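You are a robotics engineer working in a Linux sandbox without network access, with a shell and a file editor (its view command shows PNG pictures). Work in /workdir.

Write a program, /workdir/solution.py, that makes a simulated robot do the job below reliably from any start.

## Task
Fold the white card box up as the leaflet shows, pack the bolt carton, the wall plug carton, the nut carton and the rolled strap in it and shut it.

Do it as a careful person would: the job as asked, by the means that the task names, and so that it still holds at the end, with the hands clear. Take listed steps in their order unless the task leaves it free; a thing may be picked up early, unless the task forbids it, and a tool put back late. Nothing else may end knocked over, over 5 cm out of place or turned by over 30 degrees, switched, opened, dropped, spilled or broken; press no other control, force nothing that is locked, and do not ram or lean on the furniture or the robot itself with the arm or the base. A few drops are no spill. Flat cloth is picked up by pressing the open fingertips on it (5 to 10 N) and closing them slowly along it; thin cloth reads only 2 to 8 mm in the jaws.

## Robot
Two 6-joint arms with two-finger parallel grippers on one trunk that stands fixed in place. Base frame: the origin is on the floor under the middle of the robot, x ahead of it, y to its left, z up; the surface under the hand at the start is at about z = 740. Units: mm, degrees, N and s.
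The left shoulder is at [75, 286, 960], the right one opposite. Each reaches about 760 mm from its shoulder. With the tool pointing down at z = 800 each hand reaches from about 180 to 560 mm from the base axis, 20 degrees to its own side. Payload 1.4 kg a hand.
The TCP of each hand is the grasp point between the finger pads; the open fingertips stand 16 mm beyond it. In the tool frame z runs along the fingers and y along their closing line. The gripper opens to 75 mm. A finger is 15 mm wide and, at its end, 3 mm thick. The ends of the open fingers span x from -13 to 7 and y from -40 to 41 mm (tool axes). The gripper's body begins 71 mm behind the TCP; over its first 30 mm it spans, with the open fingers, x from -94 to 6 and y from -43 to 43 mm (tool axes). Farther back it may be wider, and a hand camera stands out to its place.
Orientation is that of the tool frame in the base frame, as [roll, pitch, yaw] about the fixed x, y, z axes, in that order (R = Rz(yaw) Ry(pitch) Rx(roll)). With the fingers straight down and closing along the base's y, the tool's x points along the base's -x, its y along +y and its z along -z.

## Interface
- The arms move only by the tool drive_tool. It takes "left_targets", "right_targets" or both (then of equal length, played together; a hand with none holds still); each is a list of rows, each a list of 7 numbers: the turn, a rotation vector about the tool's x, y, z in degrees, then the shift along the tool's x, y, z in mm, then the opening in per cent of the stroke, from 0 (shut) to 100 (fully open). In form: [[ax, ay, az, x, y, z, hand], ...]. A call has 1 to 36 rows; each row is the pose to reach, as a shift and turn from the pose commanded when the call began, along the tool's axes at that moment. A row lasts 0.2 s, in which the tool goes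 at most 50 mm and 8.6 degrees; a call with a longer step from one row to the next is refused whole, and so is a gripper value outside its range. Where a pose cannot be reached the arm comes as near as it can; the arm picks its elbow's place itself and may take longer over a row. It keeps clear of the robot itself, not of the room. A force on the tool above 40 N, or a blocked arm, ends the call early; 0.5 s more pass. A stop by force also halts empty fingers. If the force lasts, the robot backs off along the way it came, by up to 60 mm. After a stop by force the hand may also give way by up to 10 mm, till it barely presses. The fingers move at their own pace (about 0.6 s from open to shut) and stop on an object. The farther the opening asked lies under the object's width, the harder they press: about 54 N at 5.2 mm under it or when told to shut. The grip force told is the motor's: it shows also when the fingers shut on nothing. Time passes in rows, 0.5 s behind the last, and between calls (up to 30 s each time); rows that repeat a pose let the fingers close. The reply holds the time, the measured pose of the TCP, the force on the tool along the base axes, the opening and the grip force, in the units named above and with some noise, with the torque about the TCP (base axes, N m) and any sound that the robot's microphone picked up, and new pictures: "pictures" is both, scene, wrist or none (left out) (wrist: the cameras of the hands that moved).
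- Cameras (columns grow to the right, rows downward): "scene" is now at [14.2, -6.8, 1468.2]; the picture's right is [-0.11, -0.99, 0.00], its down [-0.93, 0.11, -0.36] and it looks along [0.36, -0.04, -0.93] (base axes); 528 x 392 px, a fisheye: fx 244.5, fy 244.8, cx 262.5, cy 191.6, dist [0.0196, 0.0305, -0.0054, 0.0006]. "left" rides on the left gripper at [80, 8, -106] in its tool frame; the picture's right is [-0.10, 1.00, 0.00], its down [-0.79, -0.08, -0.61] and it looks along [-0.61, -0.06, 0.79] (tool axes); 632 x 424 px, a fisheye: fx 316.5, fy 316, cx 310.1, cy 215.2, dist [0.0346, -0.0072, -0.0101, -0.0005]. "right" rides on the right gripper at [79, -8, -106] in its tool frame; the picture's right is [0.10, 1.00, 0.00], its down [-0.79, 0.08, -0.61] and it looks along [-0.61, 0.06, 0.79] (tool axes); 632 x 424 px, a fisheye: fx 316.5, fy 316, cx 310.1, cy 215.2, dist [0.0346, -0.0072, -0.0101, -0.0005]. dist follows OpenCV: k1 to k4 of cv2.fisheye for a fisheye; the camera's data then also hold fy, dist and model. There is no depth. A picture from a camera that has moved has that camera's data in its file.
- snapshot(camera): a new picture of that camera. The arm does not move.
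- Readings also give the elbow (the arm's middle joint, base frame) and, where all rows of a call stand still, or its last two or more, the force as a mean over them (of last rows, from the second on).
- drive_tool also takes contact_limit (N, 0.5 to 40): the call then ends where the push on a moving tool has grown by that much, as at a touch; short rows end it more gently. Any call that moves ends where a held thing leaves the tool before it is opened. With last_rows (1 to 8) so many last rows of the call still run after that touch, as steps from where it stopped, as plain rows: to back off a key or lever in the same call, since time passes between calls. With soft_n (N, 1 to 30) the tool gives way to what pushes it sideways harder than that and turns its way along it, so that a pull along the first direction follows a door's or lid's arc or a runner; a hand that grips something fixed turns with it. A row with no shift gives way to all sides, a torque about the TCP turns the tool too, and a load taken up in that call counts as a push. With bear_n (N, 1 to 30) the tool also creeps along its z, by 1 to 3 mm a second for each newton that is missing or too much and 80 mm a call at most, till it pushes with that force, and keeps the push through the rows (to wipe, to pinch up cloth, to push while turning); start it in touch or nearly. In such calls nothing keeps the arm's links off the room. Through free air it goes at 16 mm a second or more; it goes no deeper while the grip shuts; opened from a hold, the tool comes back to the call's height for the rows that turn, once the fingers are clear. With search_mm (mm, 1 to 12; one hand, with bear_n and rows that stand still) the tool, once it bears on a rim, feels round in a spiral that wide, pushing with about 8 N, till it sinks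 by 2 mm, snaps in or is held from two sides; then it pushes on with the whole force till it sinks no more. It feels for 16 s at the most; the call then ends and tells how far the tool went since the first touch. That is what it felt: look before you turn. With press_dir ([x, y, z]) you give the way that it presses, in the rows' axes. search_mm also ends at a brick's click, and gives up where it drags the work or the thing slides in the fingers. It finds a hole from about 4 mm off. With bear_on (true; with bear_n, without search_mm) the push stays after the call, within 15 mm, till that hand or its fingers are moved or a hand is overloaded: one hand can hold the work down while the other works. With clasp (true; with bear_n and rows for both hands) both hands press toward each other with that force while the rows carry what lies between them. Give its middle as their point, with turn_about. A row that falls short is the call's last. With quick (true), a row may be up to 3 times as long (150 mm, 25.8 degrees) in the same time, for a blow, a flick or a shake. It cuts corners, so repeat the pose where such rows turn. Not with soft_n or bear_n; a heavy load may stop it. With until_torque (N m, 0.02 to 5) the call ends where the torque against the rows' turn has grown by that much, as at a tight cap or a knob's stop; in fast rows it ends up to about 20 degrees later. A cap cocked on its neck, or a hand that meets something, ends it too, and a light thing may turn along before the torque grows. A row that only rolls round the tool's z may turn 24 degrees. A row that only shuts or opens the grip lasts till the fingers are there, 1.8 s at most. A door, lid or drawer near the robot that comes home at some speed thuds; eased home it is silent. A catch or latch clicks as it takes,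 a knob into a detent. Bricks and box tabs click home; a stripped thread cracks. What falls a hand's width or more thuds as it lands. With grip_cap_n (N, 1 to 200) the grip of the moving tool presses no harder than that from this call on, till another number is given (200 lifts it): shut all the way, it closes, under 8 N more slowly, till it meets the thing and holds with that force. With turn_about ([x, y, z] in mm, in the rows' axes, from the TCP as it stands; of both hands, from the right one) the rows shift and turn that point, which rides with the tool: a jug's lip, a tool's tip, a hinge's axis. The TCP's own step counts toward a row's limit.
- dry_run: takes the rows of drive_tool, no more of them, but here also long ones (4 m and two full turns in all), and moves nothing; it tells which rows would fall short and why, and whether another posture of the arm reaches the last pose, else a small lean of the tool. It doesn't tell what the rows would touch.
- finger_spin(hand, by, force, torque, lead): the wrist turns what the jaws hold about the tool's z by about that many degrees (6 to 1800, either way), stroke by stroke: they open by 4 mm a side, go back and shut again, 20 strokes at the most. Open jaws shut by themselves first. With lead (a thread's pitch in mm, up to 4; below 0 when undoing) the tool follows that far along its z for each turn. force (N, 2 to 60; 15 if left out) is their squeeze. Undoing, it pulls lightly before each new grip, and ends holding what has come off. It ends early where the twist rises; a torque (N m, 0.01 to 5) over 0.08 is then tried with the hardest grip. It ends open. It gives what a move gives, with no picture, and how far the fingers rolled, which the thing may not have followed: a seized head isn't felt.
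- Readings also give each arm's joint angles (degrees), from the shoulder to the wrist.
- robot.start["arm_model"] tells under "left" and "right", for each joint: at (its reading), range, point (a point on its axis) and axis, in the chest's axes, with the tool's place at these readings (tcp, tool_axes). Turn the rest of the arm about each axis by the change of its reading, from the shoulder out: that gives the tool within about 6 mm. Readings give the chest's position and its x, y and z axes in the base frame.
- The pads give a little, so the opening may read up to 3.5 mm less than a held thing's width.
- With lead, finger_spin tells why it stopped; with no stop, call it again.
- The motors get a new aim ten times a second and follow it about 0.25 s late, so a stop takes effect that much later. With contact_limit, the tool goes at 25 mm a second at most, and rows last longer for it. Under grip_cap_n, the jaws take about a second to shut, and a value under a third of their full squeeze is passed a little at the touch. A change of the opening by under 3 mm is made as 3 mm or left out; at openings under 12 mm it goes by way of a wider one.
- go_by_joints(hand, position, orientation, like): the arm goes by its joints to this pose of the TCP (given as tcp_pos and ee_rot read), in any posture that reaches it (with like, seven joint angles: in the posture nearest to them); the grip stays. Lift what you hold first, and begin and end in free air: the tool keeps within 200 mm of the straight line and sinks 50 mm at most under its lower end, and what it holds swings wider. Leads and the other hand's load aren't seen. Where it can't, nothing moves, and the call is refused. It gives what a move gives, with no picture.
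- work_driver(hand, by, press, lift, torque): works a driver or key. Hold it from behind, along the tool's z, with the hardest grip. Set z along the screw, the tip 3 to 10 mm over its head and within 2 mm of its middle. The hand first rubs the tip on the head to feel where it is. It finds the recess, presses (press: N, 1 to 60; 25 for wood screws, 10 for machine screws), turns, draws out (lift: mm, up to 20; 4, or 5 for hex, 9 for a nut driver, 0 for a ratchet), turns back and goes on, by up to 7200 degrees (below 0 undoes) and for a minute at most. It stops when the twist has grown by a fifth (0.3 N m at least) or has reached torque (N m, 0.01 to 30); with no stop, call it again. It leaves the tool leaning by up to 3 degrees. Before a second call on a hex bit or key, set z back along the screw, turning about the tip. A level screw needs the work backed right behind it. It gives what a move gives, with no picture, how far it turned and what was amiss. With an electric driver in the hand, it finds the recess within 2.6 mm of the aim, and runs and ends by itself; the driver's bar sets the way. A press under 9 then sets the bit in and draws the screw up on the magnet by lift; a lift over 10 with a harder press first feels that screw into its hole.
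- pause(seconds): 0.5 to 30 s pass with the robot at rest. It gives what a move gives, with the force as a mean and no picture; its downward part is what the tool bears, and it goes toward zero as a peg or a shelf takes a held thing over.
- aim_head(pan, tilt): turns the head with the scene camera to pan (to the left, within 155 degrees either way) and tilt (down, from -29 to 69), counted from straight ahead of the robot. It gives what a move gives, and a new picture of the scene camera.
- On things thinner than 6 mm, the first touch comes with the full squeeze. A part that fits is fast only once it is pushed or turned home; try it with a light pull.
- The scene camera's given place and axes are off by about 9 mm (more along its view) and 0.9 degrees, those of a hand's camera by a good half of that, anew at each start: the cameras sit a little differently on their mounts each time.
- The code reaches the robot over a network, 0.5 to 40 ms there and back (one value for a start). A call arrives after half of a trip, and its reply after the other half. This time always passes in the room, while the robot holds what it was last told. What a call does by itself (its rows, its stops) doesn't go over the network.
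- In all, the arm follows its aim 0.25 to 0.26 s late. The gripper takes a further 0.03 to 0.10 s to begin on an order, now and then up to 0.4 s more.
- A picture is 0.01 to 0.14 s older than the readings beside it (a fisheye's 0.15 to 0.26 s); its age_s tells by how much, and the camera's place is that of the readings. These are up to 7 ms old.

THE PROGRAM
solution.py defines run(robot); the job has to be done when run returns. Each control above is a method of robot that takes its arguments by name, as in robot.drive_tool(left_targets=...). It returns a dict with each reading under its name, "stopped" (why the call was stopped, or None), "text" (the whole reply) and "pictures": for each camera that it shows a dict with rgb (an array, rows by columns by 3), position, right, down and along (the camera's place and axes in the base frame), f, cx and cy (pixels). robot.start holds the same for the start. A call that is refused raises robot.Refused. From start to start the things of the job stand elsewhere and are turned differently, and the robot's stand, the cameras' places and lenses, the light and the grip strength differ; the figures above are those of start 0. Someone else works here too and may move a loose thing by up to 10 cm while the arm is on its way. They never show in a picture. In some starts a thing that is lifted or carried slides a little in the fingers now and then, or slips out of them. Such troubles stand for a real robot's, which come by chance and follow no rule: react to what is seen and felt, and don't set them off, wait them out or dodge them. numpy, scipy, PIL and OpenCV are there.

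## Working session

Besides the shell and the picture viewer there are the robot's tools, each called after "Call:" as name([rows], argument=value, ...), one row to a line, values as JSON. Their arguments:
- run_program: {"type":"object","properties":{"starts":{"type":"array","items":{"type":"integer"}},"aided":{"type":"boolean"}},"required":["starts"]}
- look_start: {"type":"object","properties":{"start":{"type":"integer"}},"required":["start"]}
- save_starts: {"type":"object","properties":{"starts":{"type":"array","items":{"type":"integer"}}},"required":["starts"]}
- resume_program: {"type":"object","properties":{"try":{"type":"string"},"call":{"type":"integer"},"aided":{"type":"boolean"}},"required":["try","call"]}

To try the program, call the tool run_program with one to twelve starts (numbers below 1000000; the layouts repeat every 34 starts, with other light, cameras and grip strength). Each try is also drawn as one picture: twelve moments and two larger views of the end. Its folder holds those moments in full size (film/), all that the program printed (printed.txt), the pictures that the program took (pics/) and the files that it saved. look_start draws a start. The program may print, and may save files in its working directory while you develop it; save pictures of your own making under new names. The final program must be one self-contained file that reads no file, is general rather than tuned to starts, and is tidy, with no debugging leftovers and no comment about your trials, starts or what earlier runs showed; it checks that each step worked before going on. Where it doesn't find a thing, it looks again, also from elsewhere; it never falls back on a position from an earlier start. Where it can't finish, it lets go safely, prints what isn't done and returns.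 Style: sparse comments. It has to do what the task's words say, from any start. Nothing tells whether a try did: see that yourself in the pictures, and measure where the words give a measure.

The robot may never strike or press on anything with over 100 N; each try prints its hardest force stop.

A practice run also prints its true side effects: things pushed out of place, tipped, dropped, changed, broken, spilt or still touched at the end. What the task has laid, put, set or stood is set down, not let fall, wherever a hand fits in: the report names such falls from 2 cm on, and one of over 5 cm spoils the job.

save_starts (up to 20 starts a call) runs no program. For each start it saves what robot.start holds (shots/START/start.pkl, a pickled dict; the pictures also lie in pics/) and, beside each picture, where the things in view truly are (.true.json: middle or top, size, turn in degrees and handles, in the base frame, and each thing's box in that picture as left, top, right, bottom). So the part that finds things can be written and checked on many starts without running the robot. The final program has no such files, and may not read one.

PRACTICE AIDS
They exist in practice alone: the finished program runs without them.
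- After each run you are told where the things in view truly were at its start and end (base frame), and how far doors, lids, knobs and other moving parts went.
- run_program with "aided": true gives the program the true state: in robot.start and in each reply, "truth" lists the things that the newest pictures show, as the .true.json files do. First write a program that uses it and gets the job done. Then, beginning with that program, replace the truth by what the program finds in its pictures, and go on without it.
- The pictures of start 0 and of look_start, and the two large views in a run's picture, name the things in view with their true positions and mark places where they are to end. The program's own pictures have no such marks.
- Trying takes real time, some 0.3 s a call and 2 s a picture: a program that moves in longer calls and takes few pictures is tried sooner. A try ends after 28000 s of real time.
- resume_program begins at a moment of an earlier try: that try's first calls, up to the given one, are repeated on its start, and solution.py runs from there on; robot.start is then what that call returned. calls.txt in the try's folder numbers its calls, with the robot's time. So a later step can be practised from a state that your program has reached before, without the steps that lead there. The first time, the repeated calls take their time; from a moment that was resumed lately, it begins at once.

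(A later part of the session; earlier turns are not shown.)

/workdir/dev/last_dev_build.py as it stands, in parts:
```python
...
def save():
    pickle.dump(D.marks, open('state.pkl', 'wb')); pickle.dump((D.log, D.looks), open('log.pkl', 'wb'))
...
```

Call:
run_program(starts=[408,411,414,417,420,423,426,429,432,435,438,441], aided=false)

```text
start 408: the program ran to its end; ended at 853 s after 398 calls; force stops 0; side effects: none; picture: runs/111_start408/film.png
truly, at the start (base frame, mm): white card box middle [452.0, 74.0, 741.0], turned -4.0 degrees; bolt carton middle [624.0, -226.0, 763.0], turned -79.0 degrees; white card box inside top [453.0, 76.0, 743.0], turned -4.0 degrees; wall plug carton middle [557.0, -260.0, 763.0], turned -79.0 degrees; nut carton middle [476.0, -225.0, 763.0], turned -79.0 degrees; rolled strap middle [431.0, -311.0, 763.0], turned -79.0 degrees; white card box left front ear middle [318.0, -19.0, 741.0], turned to -0.0 degrees (shut 90.0, open 0.0); white card box left side middle [325.0, 84.0, 741.0], turned to 0.0 degrees (shut 90.0, open 0.0); white card box left back ear middle [332.0, 186.0, 741.0], turned to 0.0 degrees (shut 90.0, open 0.0); wax pad middle [380.0, -488.0, 750.0], turned -90.0 degrees; white card box front wall middle [445.0, -29.0, 741.0], turned to -0.0 degrees (shut 90.0, open 0.0); white card box wall top middle [443.0, -58.0, 741.0], turned to -0.0 degrees (shut 90.0, open 0.0); white card box inner wall middle [441.0, -88.0, 741.0], turned to -0.0 degrees (shut 90.0, open 0.0); wax tin lid middle [420.0, -560.0, 746.0], turned -90.0 degrees; wax tin middle [420.0, -415.0, 761.0], turned -90.0 degrees; white card box back wall middle [460.0, 178.0, 741.0], turned to -0.0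 degrees (shut 90.0, open 0.0)
truly, at the end (base frame, mm): wax pad middle [380.0, -488.0, 750.0], turned -90.0 degrees; wax tin lid middle [420.0, -560.0, 746.0], turned -90.0 degrees; wax tin middle [420.0, -415.0, 761.0], turned -90.0 degrees; white card box back wall middle [406.0, 244.0, 768.0], turned to 89.1 degrees (shut 90.0, open 0.0); duster middle [620.0, -496.0, 762.0], its own corners [[696.0, -574.0, 741.0], [727.0, -462.0, 743.0], [573.0, -438.0, 741.0], [548.0, -629.0, 741.0]], 28% lying open; white card box left lid wing middle [315.0, 162.0, 772.0], turned to 88.0 degrees (shut 90.0, open 0.0); white card box lid middle [412.0, 173.0, 792.0], turned to 92.5 degrees (shut 90.0, open 0.0); white card box left side middle [311.0, 159.0, 768.0], turned to 89.5 degrees (shut 90.0, open 0.0); fittings board middle [522.0, -247.0, 746.0], turned -79.0 degrees; white card box right side middle [514.0, 176.0, 768.0], turned to 89.5 degrees (shut 90.0, open 0.0)
truly, parts that move: white card box left front ear turns from 90 (shut) to 0 (open) degrees: -0 at the start, -3.2 to 152.1 on the way, 89.6 at the end; white card box left side turns from 90 (shut) to 0 (open) degrees: 0 at the start, 0 to 136.1 on the way, 89.5 at the end; white card box left back ear turns from 90 (shut) to 0 (open) degrees: 0 at the start, -3.1 to 152.1 on the way, 90.6 at the end; white card box front wall turns from 90 (shut) to 0 (open) degrees: -0 at the start, -4.2 to 90.5 on the way, 89.5 at the end; white card box wall top turns from 90 (shut) to 0 (open) degrees: -0 at the start, -0.1 to 97.2 on the way, 86.4 at the end; white card box inner wall turns from 90 (shut) to 0 (open) degrees: -0 at the start, -1.3 to 109.6 on the way, 92.8 at the end; white card box back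 wall turns from 90 (shut) to 0 (open) degrees: -0 at the start, -1.3 to 90.5 on the way, 89.1 at the end; white card box left lid wing turns from 90 (shut) to 0 (open) degrees: 0 at the start, 0 to 145.2 on the way, 88 at the end

start 411: the program ran to its end; ended at 864 s after 406 calls; force stops 0; side effects: none; picture: runs/111_start411/film.png
truly, at the start (base frame, mm): white card box middle [450.0, 240.0, 741.0], turned 4.0 degrees; bolt carton middle [452.0, -116.0, 763.0], turned 107.0 degrees; white card box inside top [450.0, 241.0, 743.0], turned 4.0 degrees; wall plug carton middle [516.0, -76.0, 763.0], turned 107.0 degrees; nut carton middle [599.0, -103.0, 763.0], turned 107.0 degrees; rolled strap middle [636.0, -14.0, 763.0], turned 107.0 degrees; wax tin middle [370.0, -265.0, 761.0], turned -90.0 degrees; white card box left front ear middle [329.0, 130.0, 741.0], turned to -0.0 degrees (shut 90.0, open 0.0); white card box left side middle [322.0, 232.0, 741.0], turned to 0.0 degrees (shut 90.0, open 0.0); wax pad middle [330.0, -338.0, 750.0], turned -90.0 degrees; white card box front wall middle [457.0, 137.0, 741.0], turned to -0.0 degrees (shut 90.0, open 0.0); white card box wall top middle [459.0, 107.0, 741.0], turned to -0.0 degrees (shut 90.0, open 0.0); white card box inner wall middle [460.0, 78.0, 741.0], turned to -0.0 degrees (shut 90.0, open 0.0); fittings board middle [552.0, -86.0, 746.0], turned 107.0 degrees; wax tin lid middle [370.0, -410.0, 746.0], turned -90.0 degrees; white card box left back ear middle [316.0, 334.0, 741.0], turned to 0.0 degrees (shut 90.0, open 0.0)
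truly, at the end (base frame, mm): wax tin lid middle [370.0, -410.0, 746.0], turned -90.0 degrees; wax pad middle [330.0, -338.0, 750.0], turned -90.0 degrees; wax tin middle [370.0, -265.0, 761.0], turned -90.0 degrees; white card box back wall middle [404.0, 247.0, 768.0], turned to 88.6 degrees (shut 90.0, open 0.0); duster middle [570.0, -346.0, 762.0], its own corners [[646.0, -424.0, 741.0], [677.0, -312.0, 743.0], [523.0, -288.0, 741.0], [498.0, -479.0, 741.0]], 28% lying open; white card box left lid wing middle [314.0, 164.0, 773.0], turned to 88.0 degrees (shut 90.0, open 0.0); white card box lid middle [411.0, 177.0, 793.0], turned to 92.5 degrees (shut 90.0, open 0.0); white card box left side middle [311.0, 160.0, 768.0], turned to 89.4 degrees (shut 90.0, open 0.0); white card box right side middle [513.0, 181.0, 768.0], turned to 89.4 degrees (shut 90.0, open 0.0)
truly, parts that move: white card box left front ear turns from 90 (shut) to 0 (open) degrees: -0 at the start, -11.4 to 151.5 on the way, 89.6 at the end; white card box left side turns from 90 (shut) to 0 (open) degrees: 0 at the start, 0 to 140.1 on the way, 89.4 at the end; white card box front wall turns from 90 (shut) to 0 (open) degrees: -0 at the start, -4.5 to 90.5 on the way, 89.5 at the end; white card box wall top turns from 90 (shut) to 0 (open) degrees: -0 at the start, -0.1 to 97.3 on the way, 85.1 at the end; white card box inner wall turns from 90 (shut) to 0 (open) degrees: -0 at the start, -0 to 109.4 on the way, 94.1 at the end; white card box left back ear turns from 90 (shut) to 0 (open) degrees: 0 at the start, -11.4 to 151.6 on the way, 90.3 at the end; white card box left lid wing turns from 90 (shut) to 0 (open) degrees: 0 at the start, 0 to 144.9 on the way, 88 at the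 end; white card box lid flap turns from 90 (shut) to 0 (open) degrees: 0 at the start, -12.8 to 105.9 on the way, 87.5 at the end

start 414: the program ran to its end; ended at 883 s after 415 calls; force stops 0; side effects: none; picture: runs/111_start414/film.png
truly, at the start (base frame, mm): white card box middle [445.0, 88.0, 741.0], turned -9.0 degrees; bolt carton middle [628.0, -236.0, 763.0], turned -100.0 degrees; white card box inside top [445.0, 90.0, 743.0], turned -9.0 degrees; wall plug carton middle [553.0, -243.0, 763.0], turned -100.0 degrees; nut carton middle [490.0, -182.0, 763.0], turned -100.0 degrees; rolled strap middle [417.0, -246.0, 763.0], turned -100.0 degrees; white card box left front ear middle [303.0, 5.0, 741.0], turned to -0.0 degrees (shut 90.0, open 0.0); white card box left side middle [318.0, 107.0, 741.0], turned to -0.0 degrees (shut 90.0, open 0.0); white card box left back ear middle [333.0, 208.0, 741.0], turned to 0.0 degrees (shut 90.0, open 0.0); white card box front wall middle [429.0, -14.0, 741.0], turned to -0.0 degrees (shut 90.0, open 0.0); white card box wall top middle [425.0, -44.0, 741.0], turned to -0.0 degrees (shut 90.0, open 0.0); white card box inner wall middle [421.0, -73.0, 741.0], turned to -0.0 degrees (shut 90.0, open 0.0); wax tin middle [420.0, -415.0, 761.0], turned -90.0 degrees; white card box back wall middle [460.0, 190.0, 741.0], turned to -0.0 degrees (shut 90.0, open 0.0); fittings board middle [525.0, -218.0, 746.0], turned -100.0 degrees; white card box left lid wing middle [359.0, 308.0, 741.0], turned to 0.0 degrees (shut 90.0, open 0.0)
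truly, at the end (base frame, mm): wax pad middle [380.0, -488.0, 750.0], turned -90.0 degrees; wax tin lid middle [420.0, -560.0, 746.0], turned -90.0 degrees; wax tin middle [420.0, -415.0, 761.0], turned -90.0 degrees; white card box back wall middle [417.0, 231.0, 768.0], turned to 88.4 degrees (shut 90.0, open 0.0); white card box left lid wing middle [323.0, 153.0, 772.0], turned to 88.0 degrees (shut 90.0, open 0.0); white card box lid middle [420.0, 160.0, 793.0], turned to 93.1 degrees (shut 90.0, open 0.0); white card box left side middle [319.0, 149.0, 768.0], turned to 89.5 degrees (shut 90.0, open 0.0); duster middle [620.0, -496.0, 762.0], its own corners [[696.0, -574.0, 741.0], [727.0, -462.0, 743.0], [573.0, -438.0, 741.0], [548.0, -629.0, 741.0]], 28% lying open; white card box right side middle [522.0, 158.0, 768.0], turned to 89.5 degrees (shut 90.0, open 0.0); fittings board middle [525.0, -218.0, 746.0], turned -100.0 degrees
truly, parts that move: white card box left front ear turns from 90 (shut) to 0 (open) degrees: -0 at the start, -11.8 to 151.6 on the way, 89.6 at the end; white card box left side turns from 90 (shut) to 0 (open) degrees: -0 at the start, -0 to 140.3 on the way, 89.5 at the end; white card box left back ear turns from 90 (shut) to 0 (open) degrees: 0 at the start, -11.8 to 151.1 on the way, 90.6 at the end; white card box front wall turns from 90 (shut) to 0 (open) degrees: -0 at the start, -3.5 to 90.5 on the way, 89.5 at the end; white card box wall top turns from 90 (shut) to 0 (open) degrees: -0 at the start, -0.3 to 98.4 on the way, 86.1 at the end; white card box inner wall turns from 90 (shut) to 0 (open) degrees: -0 at the start, -0.1 to 109.4 on the way, 93.1 at the end; white card box back wall turns from 90 (shut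) to 0 (open) degrees: -0 at the start, -1.3 to 90.5 on the way, 88.4 at the end; white card box left lid wing turns from 90 (shut) to 0 (open) degrees: 0 at the start, 0 to 145.4 on the way, 88 at the end

start 417: the program ran to its end; ended at 799 s after 374 calls; force stops 0; side effects: none; picture: runs/111_start417/film.png
truly, at the start (base frame, mm): white card box middle [438.0, 267.0, 741.0], turned 6.0 degrees; bolt carton middle [363.0, -94.0, 763.0], turned 102.0 degrees; white card box inside top [438.0, 269.0, 743.0], turned 6.0 degrees; wall plug carton middle [430.0, -59.0, 763.0], turned 102.0 degrees; nut carton middle [511.0, -93.0, 763.0], turned 102.0 degrees; rolled strap middle [555.0, -7.0, 763.0], turned 102.0 degrees; wax tin lid middle [370.0, -410.0, 746.0], turned -90.0 degrees; white card box left front ear middle [322.0, 151.0, 741.0], turned to -0.0 degrees (shut 90.0, open 0.0); white card box left side middle [311.0, 253.0, 741.0], turned to 0.0 degrees (shut 90.0, open 0.0); white card box front wall middle [450.0, 164.0, 741.0], turned to -0.0 degrees (shut 90.0, open 0.0); white card box wall top middle [453.0, 135.0, 741.0], turned to -0.0 degrees (shut 90.0, open 0.0); wax pad middle [330.0, -338.0, 750.0], turned -90.0 degrees; white card box inner wall middle [456.0, 105.0, 741.0], turned to -0.0 degrees (shut 90.0, open 0.0); white card box left back ear middle [300.0, 355.0, 741.0], turned to 0.0 degrees (shut 90.0, open 0.0); wax tin middle [370.0, -265.0, 761.0], turned -90.0 degrees; white card box back wall middle [427.0, 370.0, 741.0], turned to -0.0 degrees (shut 90.0, open 0.0)
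truly, at the end (base frame, mm): wax tin lid middle [370.0, -410.0, 746.0], turned -90.0 degrees; wax pad middle [330.0, -338.0, 750.0], turned -90.0 degrees; wax tin middle [370.0, -265.0, 761.0], turned -90.0 degrees; white card box back wall middle [393.0, 251.0, 768.0], turned to 88.5 degrees (shut 90.0, open 0.0); duster middle [570.0, -346.0, 762.0], its own corners [[646.0, -424.0, 741.0], [677.0, -312.0, 743.0], [523.0, -288.0, 741.0], [498.0, -479.0, 741.0]], 28% lying open; white card box left lid wing middle [304.0, 167.0, 773.0], turned to 88.0 degrees (shut 90.0, open 0.0); white card box lid middle [400.0, 181.0, 793.0], turned to 92.7 degrees (shut 90.0, open 0.0); white card box left side middle [300.0, 163.0, 768.0], turned to 89.4 degrees (shut 90.0, open 0.0); white card box right side middle [502.0, 185.0, 768.0], turned to 89.4 degrees (shut 90.0, open 0.0)
truly, parts that move: white card box left front ear turns from 90 (shut) to 0 (open) degrees: -0 at the start, -10 to 151.5 on the way, 89.6 at the end; white card box left side turns from 90 (shut) to 0 (open) degrees: 0 at the start, 0 to 139.5 on the way, 89.4 at the end; white card box front wall turns from 90 (shut) to 0 (open) degrees: -0 at the start, -3.7 to 90.5 on the way, 89.5 at the end; white card box wall top turns from 90 (shut) to 0 (open) degrees: -0 at the start, -0.2 to 97 on the way, 86.7 at the end; white card box inner wall turns from 90 (shut) to 0 (open) degrees: -0 at the start, -0 to 109.1 on the way, 92.6 at the end; white card box left back ear turns from 90 (shut) to 0 (open) degrees: 0 at the start, -9.9 to 151.8 on the way, 90.5 at the end; white card box back wall turns from 90 (shut) to 0 (open) degrees: -0 at the start, -1.3 to 90.5 on the way, 88.5 at the end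; white card box left lid wing turns from 90 (shut) to 0 (open) degrees: 0 at the start, 0 to 145 on the way, 88 at the end

start 420: the program ran to its end; ended at 844 s after 396 calls; force stops 0; side effects: none; picture: runs/111_start420/film.png
truly, at the start (base frame, mm): white card box middle [428.0, 228.0, 741.0], turned 10.0 degrees; bolt carton middle [678.0, -83.0, 763.0], turned -80.0 degrees; white card box inside top [428.0, 229.0, 743.0], turned 10.0 degrees; wall plug carton middle [609.0, -115.0, 763.0], turned -80.0 degrees; nut carton middle [530.0, -79.0, 763.0], turned -80.0 degrees; rolled strap middle [483.0, -163.0, 763.0], turned -80.0 degrees; white card box left front ear middle [320.0, 104.0, 741.0], turned to -0.0 degrees (shut 90.0, open 0.0); white card box left side middle [302.0, 205.0, 741.0], turned to 0.0 degrees (shut 90.0, open 0.0); white card box front wall middle [446.0, 126.0, 741.0], turned to -0.0 degrees (shut 90.0, open 0.0); white card box wall top middle [451.0, 97.0, 741.0], turned to -0.0 degrees (shut 90.0, open 0.0); white card box inner wall middle [456.0, 68.0, 741.0], turned to -0.0 degrees (shut 90.0, open 0.0); wax tin lid middle [370.0, -410.0, 746.0], turned -90.0 degrees; wax pad middle [330.0, -338.0, 750.0], turned -90.0 degrees; white card box left back ear middle [284.0, 306.0, 741.0], turned to 0.0 degrees (shut 90.0, open 0.0); white card box back wall middle [410.0, 329.0, 741.0], turned to -0.0 degrees (shut 90.0, open 0.0); white card box right front ear middle [572.0, 149.0, 741.0], turned to -0.0 degrees (shut 90.0, open 0.0)
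truly, at the end (base frame, mm): wax tin lid middle [370.0, -410.0, 746.0], turned -90.0 degrees; wax pad middle [330.0, -338.0, 750.0], turned -90.0 degrees; wax tin middle [370.0, -265.0, 761.0], turned -90.0 degrees; white card box back wall middle [406.0, 251.0, 768.0], turned to 88.1 degrees (shut 90.0, open 0.0); duster middle [570.0, -346.0, 762.0], its own corners [[646.0, -424.0, 741.0], [677.0, -312.0, 743.0], [523.0, -288.0, 741.0], [498.0, -479.0, 741.0]], 28% lying open; white card box left lid wing middle [317.0, 166.0, 773.0], turned to 88.0 degrees (shut 90.0, open 0.0); white card box lid middle [414.0, 180.0, 794.0], turned to 92.7 degrees (shut 90.0, open 0.0); white card box left side middle [313.0, 162.0, 768.0], turned to 89.4 degrees (shut 90.0, open 0.0); white card box right side middle [516.0, 185.0, 768.0], turned to 89.4 degrees (shut 90.0, open 0.0)
truly, parts that move: white card box left front ear turns from 90 (shut) to 0 (open) degrees: -0 at the start, -5.6 to 151.7 on the way, 89.6 at the end; white card box left side turns from 90 (shut) to 0 (open) degrees: 0 at the start, 0 to 137.3 on the way, 89.4 at the end; white card box front wall turns from 90 (shut) to 0 (open) degrees: -0 at the start, -3.1 to 90.5 on the way, 89.5 at the end; white card box wall top turns from 90 (shut) to 0 (open) degrees: -0 at the start, -0.2 to 95.9 on the way, 85.1 at the end; white card box inner wall turns from 90 (shut) to 0 (open) degrees: -0 at the start, -1.6 to 109.4 on the way, 94.1 at the end; white card box left back ear turns from 90 (shut) to 0 (open) degrees: 0 at the start, -5.5 to 152.6 on the way, 90 at the end; white card box back wall turns from 90 (shut) to 0 (open) degrees: -0 at the start, -1.4 to 90.5 on the way, 88.1 at the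 end; white card box right front ear turns from 90 (shut) to 0 (open) degrees: -0 at the start, -13 to 151.6 on the way, 89.6 at the end

start 423: the program ran to its end; ended at 827 s after 393 calls; force stops 0; side effects: none; picture: runs/111_start423/film.png
truly, at the start (base frame, mm): white card box middle [404.0, 123.0, 741.0], turned -14.0 degrees; bolt carton middle [548.0, -298.0, 763.0], turned 172.0 degrees; white card box inside top [404.0, 125.0, 743.0], turned -14.0 degrees; wall plug carton middle [538.0, -222.0, 763.0], turned 172.0 degrees; nut carton middle [597.0, -158.0, 763.0], turned 172.0 degrees; rolled strap middle [531.0, -87.0, 763.0], turned 172.0 degrees; white card box left side middle [280.0, 154.0, 741.0], turned to -0.0 degrees (shut 90.0, open 0.0); white card box left front ear middle [255.0, 54.0, 741.0], turned to -0.0 degrees (shut 90.0, open 0.0); white card box front wall middle [379.0, 23.0, 741.0], turned to -0.0 degrees (shut 90.0, open 0.0); white card box left back ear middle [304.0, 253.0, 741.0], turned to 0.0 degrees (shut 90.0, open 0.0); white card box wall top middle [372.0, -6.0, 741.0], turned to -0.0 degrees (shut 90.0, open 0.0); white card box back wall middle [429.0, 223.0, 741.0], turned to -0.0 degrees (shut 90.0, open 0.0); white card box inner wall middle [365.0, -35.0, 741.0], turned to -0.0 degrees (shut 90.0, open 0.0); wax tin middle [370.0, -365.0, 761.0], turned -90.0 degrees; fittings board middle [562.0, -193.0, 746.0], turned 172.0 degrees; white card box right side middle [529.0, 92.0, 741.0], turned to 0.0 degrees (shut 90.0, open 0.0)
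truly, at the end (base frame, mm): wax tin lid middle [370.0, -510.0, 746.0], turned -90.0 degrees; wax pad middle [330.0, -438.0, 750.0], turned -90.0 degrees; wax tin middle [370.0, -365.0, 761.0], turned -90.0 degrees; white card box back wall middle [412.0, 236.0, 768.0], turned to 88.3 degrees (shut 90.0, open 0.0); duster middle [570.0, -446.0, 762.0], its own corners [[646.0, -524.0, 741.0], [677.0, -412.0, 743.0], [523.0, -388.0, 741.0], [498.0, -579.0, 741.0]], 28% lying open; white card box left lid wing middle [319.0, 156.0, 773.0], turned to 88.0 degrees (shut 90.0, open 0.0); white card box lid middle [416.0, 165.0, 793.0], turned to 93.0 degrees (shut 90.0, open 0.0); white card box left side middle [315.0, 152.0, 768.0], turned to 89.5 degrees (shut 90.0, open 0.0); white card box right side middle [518.0, 165.0, 768.0], turned to 89.4 degrees (shut 90.0, open 0.0)
truly, parts that move: white card box left side turns from 90 (shut) to 0 (open) degrees: -0 at the start, -0 to 138 on the way, 89.5 at the end; white card box left front ear turns from 90 (shut) to 0 (open) degrees: -0 at the start, -6.9 to 151.7 on the way, 89.6 at the end; white card box front wall turns from 90 (shut) to 0 (open) degrees: -0 at the start, -4.8 to 90.4 on the way, 89.5 at the end; white card box left back ear turns from 90 (shut) to 0 (open) degrees: 0 at the start, -6.9 to 152 on the way, 90 at the end; white card box wall top turns from 90 (shut) to 0 (open) degrees: -0 at the start, -0.1 to 97 on the way, 86.5 at the end; white card box back wall turns from 90 (shut) to 0 (open) degrees: -0 at the start, -1.3 to 90.5 on the way, 88.3 at the end; white card box inner wall turns from 90 (shut) to 0 (open) degrees: -0 at the start, -1.2 to 110.3 on the way, 92.7 at the end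; white card box right side turns from 90 (shut) to 0 (open) degrees: 0 at the start, 0 to 140.9 on the way, 89.4 at the end

start 426: the program ran to its end; ended at 985 s after 462 calls; force stops 0; side effects: none; picture: runs/111_start426/film.png
truly, at the start (base frame, mm): white card box middle [462.0, 156.0, 741.0], turned 19.0 degrees; bolt carton middle [630.0, -174.0, 763.0], turned -86.0 degrees; white card box inside top [462.0, 158.0, 743.0], turned 19.0 degrees; wall plug carton middle [559.0, -199.0, 763.0], turned -86.0 degrees; nut carton middle [484.0, -155.0, 763.0], turned -86.0 degrees; rolled strap middle [428.0, -234.0, 763.0], turned -86.0 degrees; white card box left side middle [341.0, 116.0, 741.0], turned to 0.0 degrees (shut 90.0, open 0.0); white card box left back ear middle [308.0, 213.0, 741.0], turned to 0.0 degrees (shut 90.0, open 0.0); white card box left front ear middle [373.0, 18.0, 741.0], turned to -0.0 degrees (shut 90.0, open 0.0); wax pad middle [380.0, -438.0, 750.0], turned -90.0 degrees; white card box back wall middle [429.0, 254.0, 741.0], turned to -0.0 degrees (shut 90.0, open 0.0); wax tin lid middle [420.0, -510.0, 746.0], turned -90.0 degrees; white card box left lid wing middle [286.0, 313.0, 741.0], turned to 0.0 degrees (shut 90.0, open 0.0); white card box front wall middle [495.0, 58.0, 741.0], turned to -0.0 degrees (shut 90.0, open 0.0); wax tin middle [420.0, -365.0, 761.0], turned -90.0 degrees; white card box wall top middle [504.0, 30.0, 741.0], turned to -0.0 degrees (shut 90.0, open 0.0)
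truly, at the end (base frame, mm): wax pad middle [380.0, -438.0, 750.0], turned -90.0 degrees; wax tin lid middle [420.0, -510.0, 746.0], turned -90.0 degrees; wax tin middle [420.0, -365.0, 761.0], turned -90.0 degrees; white card box left back ear middle [335.0, 229.0, 768.0], turned to 89.5 degrees (shut 90.0, open 0.0); white card box back wall middle [406.0, 240.0, 768.0], turned to 87.7 degrees (shut 90.0, open 0.0); white card box left lid wing middle [316.0, 157.0, 773.0], turned to 88.0 degrees (shut 90.0, open 0.0); white card box lid middle [413.0, 170.0, 794.0], turned to 92.9 degrees (shut 90.0, open 0.0); duster middle [620.0, -446.0, 762.0], its own corners [[696.0, -524.0, 741.0], [727.0, -412.0, 743.0], [573.0, -388.0, 741.0], [548.0, -579.0, 741.0]], 28% lying open; white card box left side middle [313.0, 153.0, 768.0], turned to 89.4 degrees (shut 90.0, open 0.0); white card box right side middle [515.0, 173.0, 768.0], turned to 89.4 degrees (shut 90.0, open 0.0)
truly, parts that move: white card box left side turns from 90 (shut) to 0 (open) degrees: 0 at the start, 0 to 139.4 on the way, 89.4 at the end; white card box left back ear turns from 90 (shut) to 0 (open) degrees: 0 at the start, -9.8 to 152 on the way, 89.5 at the end; white card box left front ear turns from 90 (shut) to 0 (open) degrees: -0 at the start, -9.8 to 152.3 on the way, 89.6 at the end; white card box back wall turns from 90 (shut) to 0 (open) degrees: -0 at the start, -1.3 to 90.5 on the way, 87.7 at the end; white card box left lid wing turns from 90 (shut) to 0 (open) degrees: 0 at the start, 0 to 145.1 on the way, 88 at the end; white card box front wall turns from 90 (shut) to 0 (open) degrees: -0 at the start, -4.9 to 91.4 on the way, 89.5 at the end; white card box wall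 top turns from 90 (shut) to 0 (open) degrees: -0 at the start, -0.2 to 97.4 on the way, 86.5 at the end; white card box lid flap turns from 90 (shut) to 0 (open) degrees: 0 at the start, -13.1 to 112.2 on the way, 86.9 at the end

start 429: the program ran to its end; ended at 911 s after 431 calls; force stops 0; side effects: none; picture: runs/111_start429/film.png
truly, at the start (base frame, mm): white card box middle [335.0, 207.0, 741.0], turned -1.0 degrees; bolt carton middle [433.0, -134.0, 763.0], turned 95.0 degrees; white card box inside top [335.0, 209.0, 743.0], turned -1.0 degrees; wall plug carton middle [504.0, -108.0, 763.0], turned 95.0 degrees; nut carton middle [580.0, -152.0, 763.0], turned 95.0 degrees; rolled strap middle [635.0, -72.0, 763.0], turned 95.0 degrees; white card box front wall middle [333.0, 104.0, 741.0], turned to -0.0 degrees (shut 90.0, open 0.0); white card box wall top middle [333.0, 74.0, 741.0], turned to -0.0 degrees (shut 90.0, open 0.0); white card box inner wall middle [332.0, 45.0, 741.0], turned to -0.0 degrees (shut 90.0, open 0.0); white card box left front ear middle [205.0, 107.0, 741.0], turned to -0.0 degrees (shut 90.0, open 0.0); white card box left side middle [207.0, 209.0, 741.0], turned to -0.0 degrees (shut 90.0, open 0.0); white card box right front ear middle [461.0, 103.0, 741.0], turned to -0.0 degrees (shut 90.0, open 0.0); white card box right side middle [463.0, 205.0, 741.0], turned to 0.0 degrees (shut 90.0, open 0.0); white card box back wall middle [336.0, 310.0, 741.0], turned to -0.0 degrees (shut 90.0, open 0.0); white card box left back ear middle [208.0, 312.0, 741.0], turned to 0.0 degrees (shut 90.0, open 0.0); white card box right back ear middle [464.0, 308.0, 741.0], turned to 0.0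 degrees (shut 90.0, open 0.0)
truly, at the end (base frame, mm): wax tin lid middle [320.0, -460.0, 746.0], turned -90.0 degrees; wax pad middle [280.0, -388.0, 750.0], turned -90.0 degrees; wax tin middle [320.0, -315.0, 761.0], turned -90.0 degrees; duster middle [520.0, -396.0, 762.0], its own corners [[596.0, -474.0, 741.0], [627.0, -362.0, 743.0], [473.0, -338.0, 741.0], [448.0, -529.0, 741.0]], 28% lying open; white card box back wall middle [401.0, 240.0, 768.0], turned to 88.1 degrees (shut 90.0, open 0.0); white card box left lid wing middle [312.0, 156.0, 773.0], turned to 88.0 degrees (shut 90.0, open 0.0); white card box lid middle [408.0, 169.0, 793.0], turned to 92.7 degrees (shut 90.0, open 0.0); white card box left side middle [308.0, 152.0, 768.0], turned to 89.4 degrees (shut 90.0, open 0.0); white card box right side middle [510.0, 173.0, 768.0], turned to 89.4 degrees (shut 90.0, open 0.0)
truly, parts that move: white card box front wall turns from 90 (shut) to 0 (open) degrees: -0 at the start, -3 to 90.5 on the way, 89.5 at the end; white card box wall top turns from 90 (shut) to 0 (open) degrees: -0 at the start, -0 to 96.9 on the way, 86.2 at the end; white card box inner wall turns from 90 (shut) to 0 (open) degrees: -0 at the start, -0 to 110.4 on the way, 93 at the end; white card box left front ear turns from 90 (shut) to 0 (open) degrees: -0 at the start, -2.7 to 151.7 on the way, 89.6 at the end; white card box left side turns from 90 (shut) to 0 (open) degrees: -0 at the start, -0 to 135.8 on the way, 89.4 at the end; white card box right front ear turns from 90 (shut) to 0 (open) degrees: -0 at the start, -16.7 to 151.6 on the way, 89.6 at the end; white card box right side turns from 90 (shut) to 0 (open) degrees: 0 at the start, 0 to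 142.3 on the way, 89.4 at the end; white card box back wall turns from 90 (shut) to 0 (open) degrees: -0 at the start, -1.3 to 90.5 on the way, 88.1 at the end

start 432: the program ran to its end; ended at 839 s after 387 calls; force stops 0; side effects: none; picture: runs/111_start432/film.png
truly, at the start (base frame, mm): white card box middle [392.0, 106.0, 741.0], turned 4.0 degrees; bolt carton middle [538.0, -228.0, 763.0], turned -98.0 degrees; white card box inside top [392.0, 108.0, 743.0], turned 4.0 degrees; wall plug carton middle [463.0, -238.0, 763.0], turned -98.0 degrees; nut carton middle [398.0, -179.0, 763.0], turned -98.0 degrees; rolled strap middle [327.0, -245.0, 763.0], turned -98.0 degrees; white card box left side middle [264.0, 97.0, 741.0], turned to 0.0 degrees (shut 90.0, open 0.0); fittings board middle [434.0, -214.0, 746.0], turned -98.0 degrees; white card box left front ear middle [271.0, -5.0, 741.0], turned to -0.0 degrees (shut 90.0, open 0.0); white card box front wall middle [398.0, 3.0, 741.0], turned to -0.0 degrees (shut 90.0, open 0.0); white card box wall top middle [400.0, -27.0, 741.0], turned to -0.0 degrees (shut 90.0, open 0.0); wax tin middle [320.0, -415.0, 761.0], turned -90.0 degrees; white card box left back ear middle [257.0, 200.0, 741.0], turned to 0.0 degrees (shut 90.0, open 0.0); white card box back wall middle [385.0, 209.0, 741.0], turned to -0.0 degrees (shut 90.0, open 0.0); white card box inner wall middle [402.0, -56.0, 741.0], turned to -0.0 degrees (shut 90.0, open 0.0); white card box right side middle [520.0, 114.0, 741.0], turned to 0.0 degrees (shut 90.0, open 0.0)
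truly, at the end (base frame, mm): wax pad middle [280.0, -488.0, 750.0], turned -90.0 degrees; wax tin lid middle [320.0, -560.0, 746.0], turned -90.0 degrees; wax tin middle [320.0, -415.0, 761.0], turned -90.0 degrees; duster middle [520.0, -496.0, 762.0], its own corners [[596.0, -574.0, 741.0], [627.0, -462.0, 743.0], [473.0, -438.0, 741.0], [448.0, -629.0, 741.0]], 28% lying open; white card box back wall middle [401.0, 248.0, 768.0], turned to 88.8 degrees (shut 90.0, open 0.0); fittings board middle [434.0, -214.0, 746.0], turned -98.0 degrees; white card box left lid wing middle [311.0, 164.0, 772.0], turned to 88.0 degrees (shut 90.0, open 0.0); white card box lid middle [408.0, 177.0, 792.0], turned to 93.0 degrees (shut 90.0, open 0.0); white card box left side middle [308.0, 160.0, 768.0], turned to 89.5 degrees (shut 90.0, open 0.0); white card box right side middle [510.0, 182.0, 768.0], turned to 89.5 degrees (shut 90.0, open 0.0)
truly, parts that move: white card box left side turns from 90 (shut) to 0 (open) degrees: 0 at the start, 0 to 138.5 on the way, 89.5 at the end; white card box left front ear turns from 90 (shut) to 0 (open) degrees: -0 at the start, -7.9 to 151.6 on the way, 89.6 at the end; white card box front wall turns from 90 (shut) to 0 (open) degrees: -0 at the start, -5.7 to 90.5 on the way, 89.5 at the end; white card box wall top turns from 90 (shut) to 0 (open) degrees: -0 at the start, -0.3 to 97.1 on the way, 85.5 at the end; white card box left back ear turns from 90 (shut) to 0 (open) degrees: 0 at the start, -7.8 to 151.7 on the way, 90.7 at the end; white card box back wall turns from 90 (shut) to 0 (open) degrees: -0 at the start, -1.3 to 90.5 on the way, 88.8 at the end; white card box inner wall turns from 90 (shut) to 0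 (open) degrees: -0 at the start, -0 to 110.4 on the way, 93.7 at the end; white card box right side turns from 90 (shut) to 0 (open) degrees: 0 at the start, 0 to 141.6 on the way, 89.5 at the end

start 435: the program ran to its end; ended at 885 s after 416 calls; force stops 0; side effects: none; picture: runs/111_start435/film.png
truly, at the start (base frame, mm): white card box middle [509.0, 89.0, 741.0], turned 15.0 degrees; bolt carton middle [707.0, -224.0, 763.0], turned -81.0 degrees; white card box inside top [509.0, 90.0, 743.0], turned 15.0 degrees; wall plug carton middle [638.0, -255.0, 763.0], turned -81.0 degrees; nut carton middle [559.0, -216.0, 763.0], turned -81.0 degrees; rolled strap middle [510.0, -300.0, 763.0], turned -81.0 degrees; white card box left side middle [386.0, 55.0, 741.0], turned to 0.0 degrees (shut 90.0, open 0.0); white card box left back ear middle [359.0, 154.0, 741.0], turned to 0.0 degrees (shut 90.0, open 0.0); white card box left front ear middle [413.0, -44.0, 741.0], turned to -0.0 degrees (shut 90.0, open 0.0); white card box left lid wing middle [343.0, 255.0, 741.0], turned to 0.0 degrees (shut 90.0, open 0.0); wax pad middle [430.0, -488.0, 750.0], turned -90.0 degrees; white card box back wall middle [482.0, 188.0, 741.0], turned to -0.0 degrees (shut 90.0, open 0.0); white card box front wall middle [537.0, -11.0, 741.0], turned to -0.0 degrees (shut 90.0, open 0.0); white card box wall top middle [544.0, -40.0, 741.0], turned to -0.0 degrees (shut 90.0, open 0.0); wax tin lid middle [470.0, -560.0, 746.0], turned -90.0 degrees; wax tin middle [470.0, -415.0, 761.0], turned -90.0 degrees
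truly, at the end (base frame, mm): wax pad middle [430.0, -488.0, 750.0], turned -90.0 degrees; wax tin lid middle [470.0, -560.0, 746.0], turned -90.0 degrees; wax tin middle [470.0, -415.0, 761.0], turned -90.0 degrees; white card box back wall middle [421.0, 248.0, 768.0], turned to 88.5 degrees (shut 90.0, open 0.0); white card box left lid wing middle [330.0, 165.0, 774.0], turned to 88.0 degrees (shut 90.0, open 0.0); white card box left side middle [326.0, 162.0, 768.0], turned to 89.3 degrees (shut 90.0, open 0.0); white card box lid middle [427.0, 177.0, 794.0], turned to 91.8 degrees (shut 90.0, open 0.0); duster middle [670.0, -496.0, 762.0], its own corners [[746.0, -574.0, 741.0], [777.0, -462.0, 743.0], [623.0, -438.0, 741.0], [598.0, -629.0, 741.0]], 28% lying open
truly, parts that move: white card box left side turns from 90 (shut) to 0 (open) degrees: 0 at the start, 0 to 140.8 on the way, 89.3 at the end; white card box left back ear turns from 90 (shut) to 0 (open) degrees: 0 at the start, -12.8 to 152 on the way, 90.1 at the end; white card box left front ear turns from 90 (shut) to 0 (open) degrees: -0 at the start, -12.8 to 151.9 on the way, 89.6 at the end; white card box left lid wing turns from 90 (shut) to 0 (open) degrees: 0 at the start, 0 to 144.8 on the way, 88 at the end; white card box back wall turns from 90 (shut) to 0 (open) degrees: -0 at the start, -1.3 to 90.5 on the way, 88.5 at the end; white card box front wall turns from 90 (shut) to 0 (open) degrees: -0 at the start, -4.5 to 90.5 on the way, 89.5 at the end; white card box wall top turns from 90 (shut) to 0 (open) degrees: -0 at the start, -0.2 to 97.7 on the way, 86.1 at the end; white card box lid flap turns from 90 (shut) to 0 (open) degrees: 0 at the start, -11.5 to 107.7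 on the way, 88.1 at the end

start 438: the program ran to its end; ended at 879 s after 424 calls; force stops 1, the hardest at 40 N; side effects: none; picture: runs/111_start438/film.png
truly, at the start (base frame, mm): white card box middle [336.0, 129.0, 741.0], turned 0.0 degrees; bolt carton middle [488.0, -203.0, 763.0], turned -98.0 degrees; white card box inside top [336.0, 131.0, 743.0], turned 0.0 degrees; wall plug carton middle [413.0, -212.0, 763.0], turned -98.0 degrees; nut carton middle [349.0, -152.0, 763.0], turned -98.0 degrees; rolled strap middle [277.0, -218.0, 763.0], turned -98.0 degrees; white card box left front ear middle [207.0, 28.0, 741.0], turned to -0.0 degrees (shut 90.0, open 0.0); fittings board middle [384.0, -187.0, 746.0], turned -98.0 degrees; white card box front wall middle [335.0, 26.0, 741.0], turned to -0.0 degrees (shut 90.0, open 0.0); white card box wall top middle [335.0, -4.0, 741.0], turned to -0.0 degrees (shut 90.0, open 0.0); wax tin middle [320.0, -365.0, 761.0], turned -90.0 degrees; white card box inner wall middle [335.0, -33.0, 741.0], turned to -0.0 degrees (shut 90.0, open 0.0); white card box left side middle [208.0, 131.0, 741.0], turned to -0.0 degrees (shut 90.0, open 0.0); wax pad middle [280.0, -438.0, 750.0], turned -90.0 degrees; white card box right front ear middle [463.0, 26.0, 741.0], turned to -0.0 degrees (shut 90.0, open 0.0); white card box left back ear middle [209.0, 233.0, 741.0], turned to 0.0 degrees (shut 90.0, open 0.0)
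truly, at the end (base frame, mm): wax tin lid middle [320.0, -510.0, 746.0], turned -90.0 degrees; wax pad middle [280.0, -438.0, 750.0], turned -90.0 degrees; wax tin middle [320.0, -365.0, 761.0], turned -90.0 degrees; duster middle [520.0, -446.0, 762.0], its own corners [[596.0, -524.0, 741.0], [627.0, -412.0, 743.0], [473.0, -388.0, 741.0], [448.0, -579.0, 741.0]], 28% lying open; white card box back wall middle [392.0, 259.0, 768.0], turned to 88.0 degrees (shut 90.0, open 0.0); fittings board middle [384.0, -187.0, 746.0], turned -98.0 degrees; white card box left lid wing middle [304.0, 174.0, 772.0], turned to 88.0 degrees (shut 90.0, open 0.0); white card box lid middle [400.0, 189.0, 793.0], turned to 93.4 degrees (shut 90.0, open 0.0); white card box left side middle [300.0, 170.0, 768.0], turned to 89.5 degrees (shut 90.0, open 0.0); white card box right side middle [502.0, 194.0, 768.0], turned to 89.5 degrees (shut 90.0, open 0.0)
truly, parts that move: white card box left front ear turns from 90 (shut) to 0 (open) degrees: -0 at the start, -11.8 to 151.6 on the way, 89.6 at the end; white card box front wall turns from 90 (shut) to 0 (open) degrees: -0 at the start, -4 to 90.5 on the way, 89.5 at the end; white card box wall top turns from 90 (shut) to 0 (open) degrees: -0 at the start, -0.1 to 97.1 on the way, 86.2 at the end; white card box inner wall turns from 90 (shut) to 0 (open) degrees: -0 at the start, -1.6 to 109.8 on the way, 93 at the end; white card box left side turns from 90 (shut) to 0 (open) degrees: -0 at the start, -0 to 140.3 on the way, 89.5 at the end; white card box right front ear turns from 90 (shut) to 0 (open) degrees: -0 at the start, -16.7 to 151.9 on the way, 89.6 at the end; white card box left back ear turns from 90 (shut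) to 0 (open) degrees: 0 at the start, -11.8 to 152.3 on the way, 90.1 at the end; white card box lid flap turns from 90 (shut) to 0 (open) degrees: 0 at the start, -11.8 to 104.9 on the way, 86.5 at the end

start 441: the program ran to its end; ended at 858 s after 413 calls; force stops 1, the hardest at 40 N; side effects: none; picture: runs/111_start441/film.png
truly, at the start (base frame, mm): white card box middle [450.0, 274.0, 741.0], turned -16.0 degrees; bolt carton middle [615.0, -112.0, 763.0], turned -99.0 degrees; white card box inside top [451.0, 275.0, 743.0], turned -16.0 degrees; wall plug carton middle [539.0, -121.0, 763.0], turned -99.0 degrees; nut carton middle [476.0, -60.0, 763.0], turned -99.0 degrees; rolled strap middle [404.0, -124.0, 763.0], turned -99.0 degrees; white card box left front ear middle [298.0, 212.0, 741.0], turned to -0.0 degrees (shut 90.0, open 0.0); white card box front wall middle [421.0, 174.0, 741.0], turned to -0.0 degrees (shut 90.0, open 0.0); white card box wall top middle [412.0, 146.0, 741.0], turned to -0.0 degrees (shut 90.0, open 0.0); white card box inner wall middle [404.0, 118.0, 741.0], turned to -0.0 degrees (shut 90.0, open 0.0); white card box left side middle [327.0, 310.0, 741.0], turned to -0.0 degrees (shut 90.0, open 0.0); wax pad middle [380.0, -338.0, 750.0], turned -90.0 degrees; wax tin lid middle [420.0, -410.0, 746.0], turned -90.0 degrees; white card box right front ear middle [544.0, 139.0, 741.0], turned to -0.0 degrees (shut 90.0, open 0.0); white card box left back ear middle [356.0, 408.0, 741.0], turned to 0.0 degrees (shut 90.0, open 0.0); white card box right side middle [573.0, 237.0, 741.0], turned to 0.0 degrees (shut 90.0, open 0.0)
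truly, at the end (base frame, mm): wax tin lid middle [420.0, -410.0, 746.0], turned -90.0 degrees; wax pad middle [380.0, -338.0, 750.0], turned -90.0 degrees; wax tin middle [420.0, -265.0, 761.0], turned -90.0 degrees; white card box back wall middle [394.0, 257.0, 768.0], turned to 87.9 degrees (shut 90.0, open 0.0); white card box left lid wing middle [306.0, 172.0, 773.0], turned to 88.0 degrees (shut 90.0, open 0.0); white card box lid middle [403.0, 187.0, 793.0], turned to 92.9 degrees (shut 90.0, open 0.0); white card box left side middle [302.0, 168.0, 768.0], turned to 89.4 degrees (shut 90.0, open 0.0); duster middle [620.0, -346.0, 762.0], its own corners [[696.0, -424.0, 741.0], [727.0, -312.0, 743.0], [573.0, -288.0, 741.0], [548.0, -479.0, 741.0]], 28% lying open; white card box right side middle [504.0, 192.0, 768.0], turned to 89.4 degrees (shut 90.0, open 0.0)
truly, parts that move: white card box left front ear turns from 90 (shut) to 0 (open) degrees: -0 at the start, -7.4 to 151.7 on the way, 89.6 at the end; white card box front wall turns from 90 (shut) to 0 (open) degrees: -0 at the start, -5.1 to 90.5 on the way, 89.5 at the end; white card box wall top turns from 90 (shut) to 0 (open) degrees: -0 at the start, -0 to 96.9 on the way, 86.1 at the end; white card box inner wall turns from 90 (shut) to 0 (open) degrees: -0 at the start, -0 to 109.4 on the way, 93.1 at the end; white card box left side turns from 90 (shut) to 0 (open) degrees: -0 at the start, -0 to 138.2 on the way, 89.4 at the end; white card box right front ear turns from 90 (shut) to 0 (open) degrees: -0 at the start, -13.9 to 151.1 on the way, 89.6 at the end; white card box left back ear turns from 90 (shut) to 0 (open) degrees: 0 at the start, -7.4 to 151.9 on the way, 89.7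 at the end; white card box right side turns from 90 (shut) to 0 (open) degrees: 0 at the start, 0 to 141.4 on the way, 89.4 at the end
```

```bash
cd /workdir && for d in runs/111_*; do echo "$d printed: $(wc -c < $d/printed.txt) $(head -c 200 $d/printed.txt)"; done; ls runs/111_start408 runs/111_start408/film; ls runs/111_start408/pics | tail -30; tail -5 runs/111_start408/calls.txt | cut -c1-200
```

```text
runs/111_start408 printed: 0 
runs/111_start411 printed: 0 
runs/111_start414 printed: 0 
runs/111_start417 printed: 0 
runs/111_start420 printed: 0 
runs/111_start423 printed: 0 
runs/111_start426 printed: 0 
runs/111_start429 printed: 0 
runs/111_start432 printed: 0 
runs/111_start435 printed: 0 
runs/111_start438 printed: 0 
runs/111_start441 printed: 0 
runs/111_start408:
calls.txt
film
film.png
pics
printed.txt
solution.py

runs/111_start408/film:
00_0s.png
01_37s.png
02_86s.png
03_128s.png
04_215s.png
05_344s.png
06_532s.png
07_608s.png
08_625s.png
09_667s.png
10_792s.png
11_853s.png
387_right.json
387_right.png
393_right.json
393_right.png
394_right.json
394_right.png
396_right.json
396_right.png
402_right.json
402_right.png
406_right.json
406_right.png
409_right.json
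409_right.png
415_right.json
415_right.png
416_scene.json
416_scene.png
425_right.json
425_right.png
426_scene.json
426_scene.png
431_right.json
431_right.png
432_scene.json
432_scene.png
438_scene.json
438_scene.png
440_left.json
440_left.png
394 840.3 s snapshot
395 847.1 s drive_tool
396 847.1 s snapshot
397 851.8 s drive_tool
398 853.3 s drive_tool
```

View /workdir/runs/111_start435/film.png

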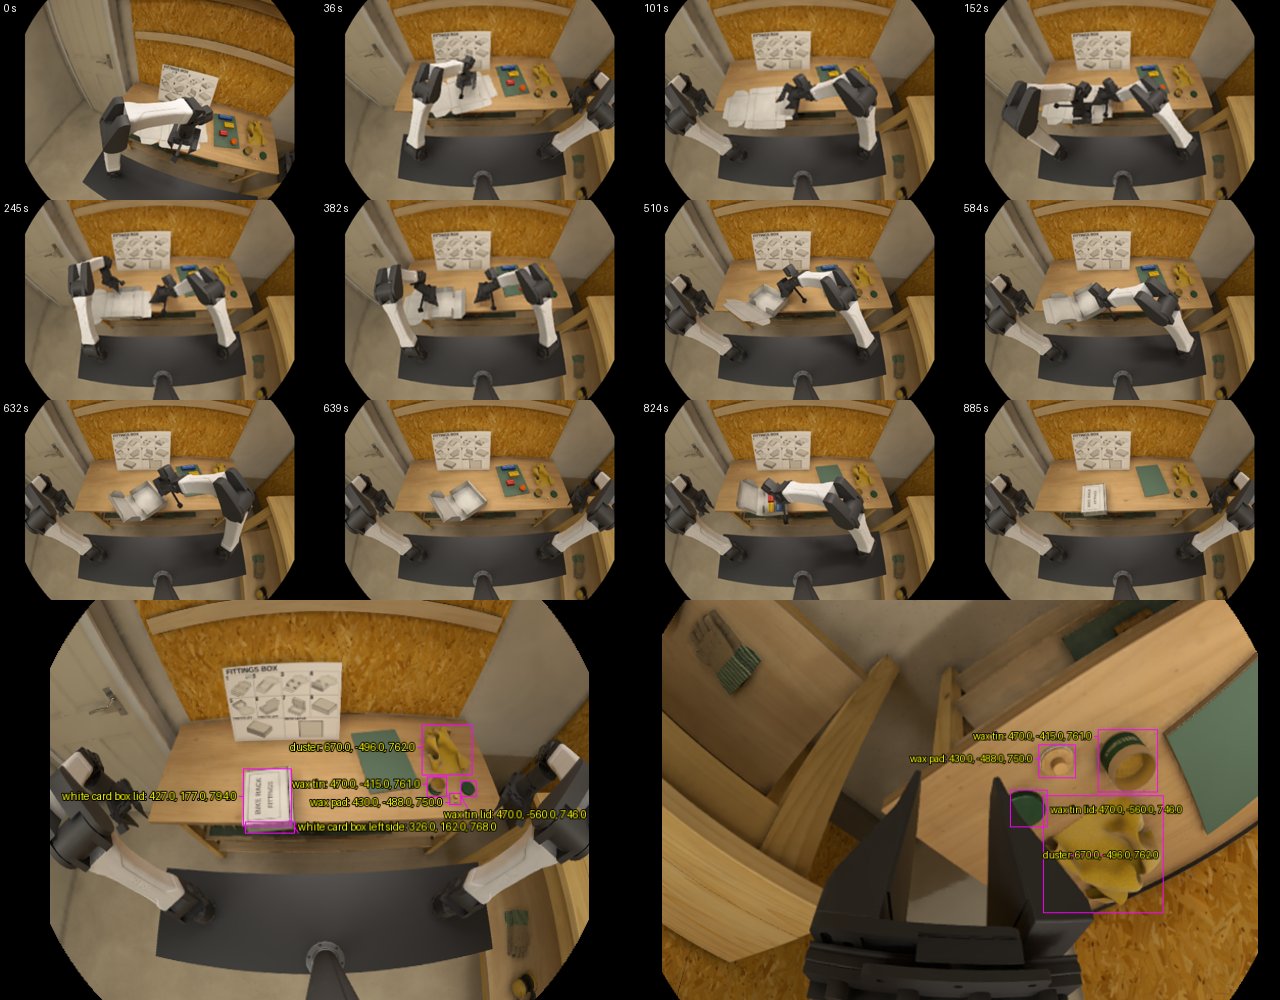

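```bash
cd /workdir && cat > dev/ends.py <<'EOF'
import sys, glob, os, json
import numpy as np
from PIL import Image, ImageDraw
run = sys.argv[1]
ds = sorted(glob.glob(f'runs/{run}_start*'))
def sheet(pick, name, size):
    W, H = size
    m = Image.new('RGB', (W * 4, H * ((len(ds) + 3) // 4)))
    for k, d in enumerate(ds):
        fs = sorted(glob.glob(d + '/pics/*.png'), key=lambda f: int(os.path.basename(f).split('_')[0]))
        im = pick(fs).resize(size)
        ImageDraw.Draw(im).text((4, 4), d.split('start')[1], fill=(255, 0, 0))
        m.paste(im, (k % 4 * W, k // 4 * H))
    m.save(name)
def packed(fs):
    # the hand camera's picture just before the lid is lowered
    names = [os.path.basename(f).split('_')[1][:-4] for f in fs]
    pairs = [i for i in range(len(fs) - 1) if names[i] == 'right' and names[i + 1] == 'scene']
    return Image.open(fs[pairs[-3]])
def last(fs):
    return Image.open([f for f in fs if f.endswith('left.png')][-1])
sheet(packed, 'pics/packed.png', (474, 318))
sheet(last, 'pics/last.png', (474, 318))
EOF
python3 dev/ends.py 111
```

```text
(no output)
```

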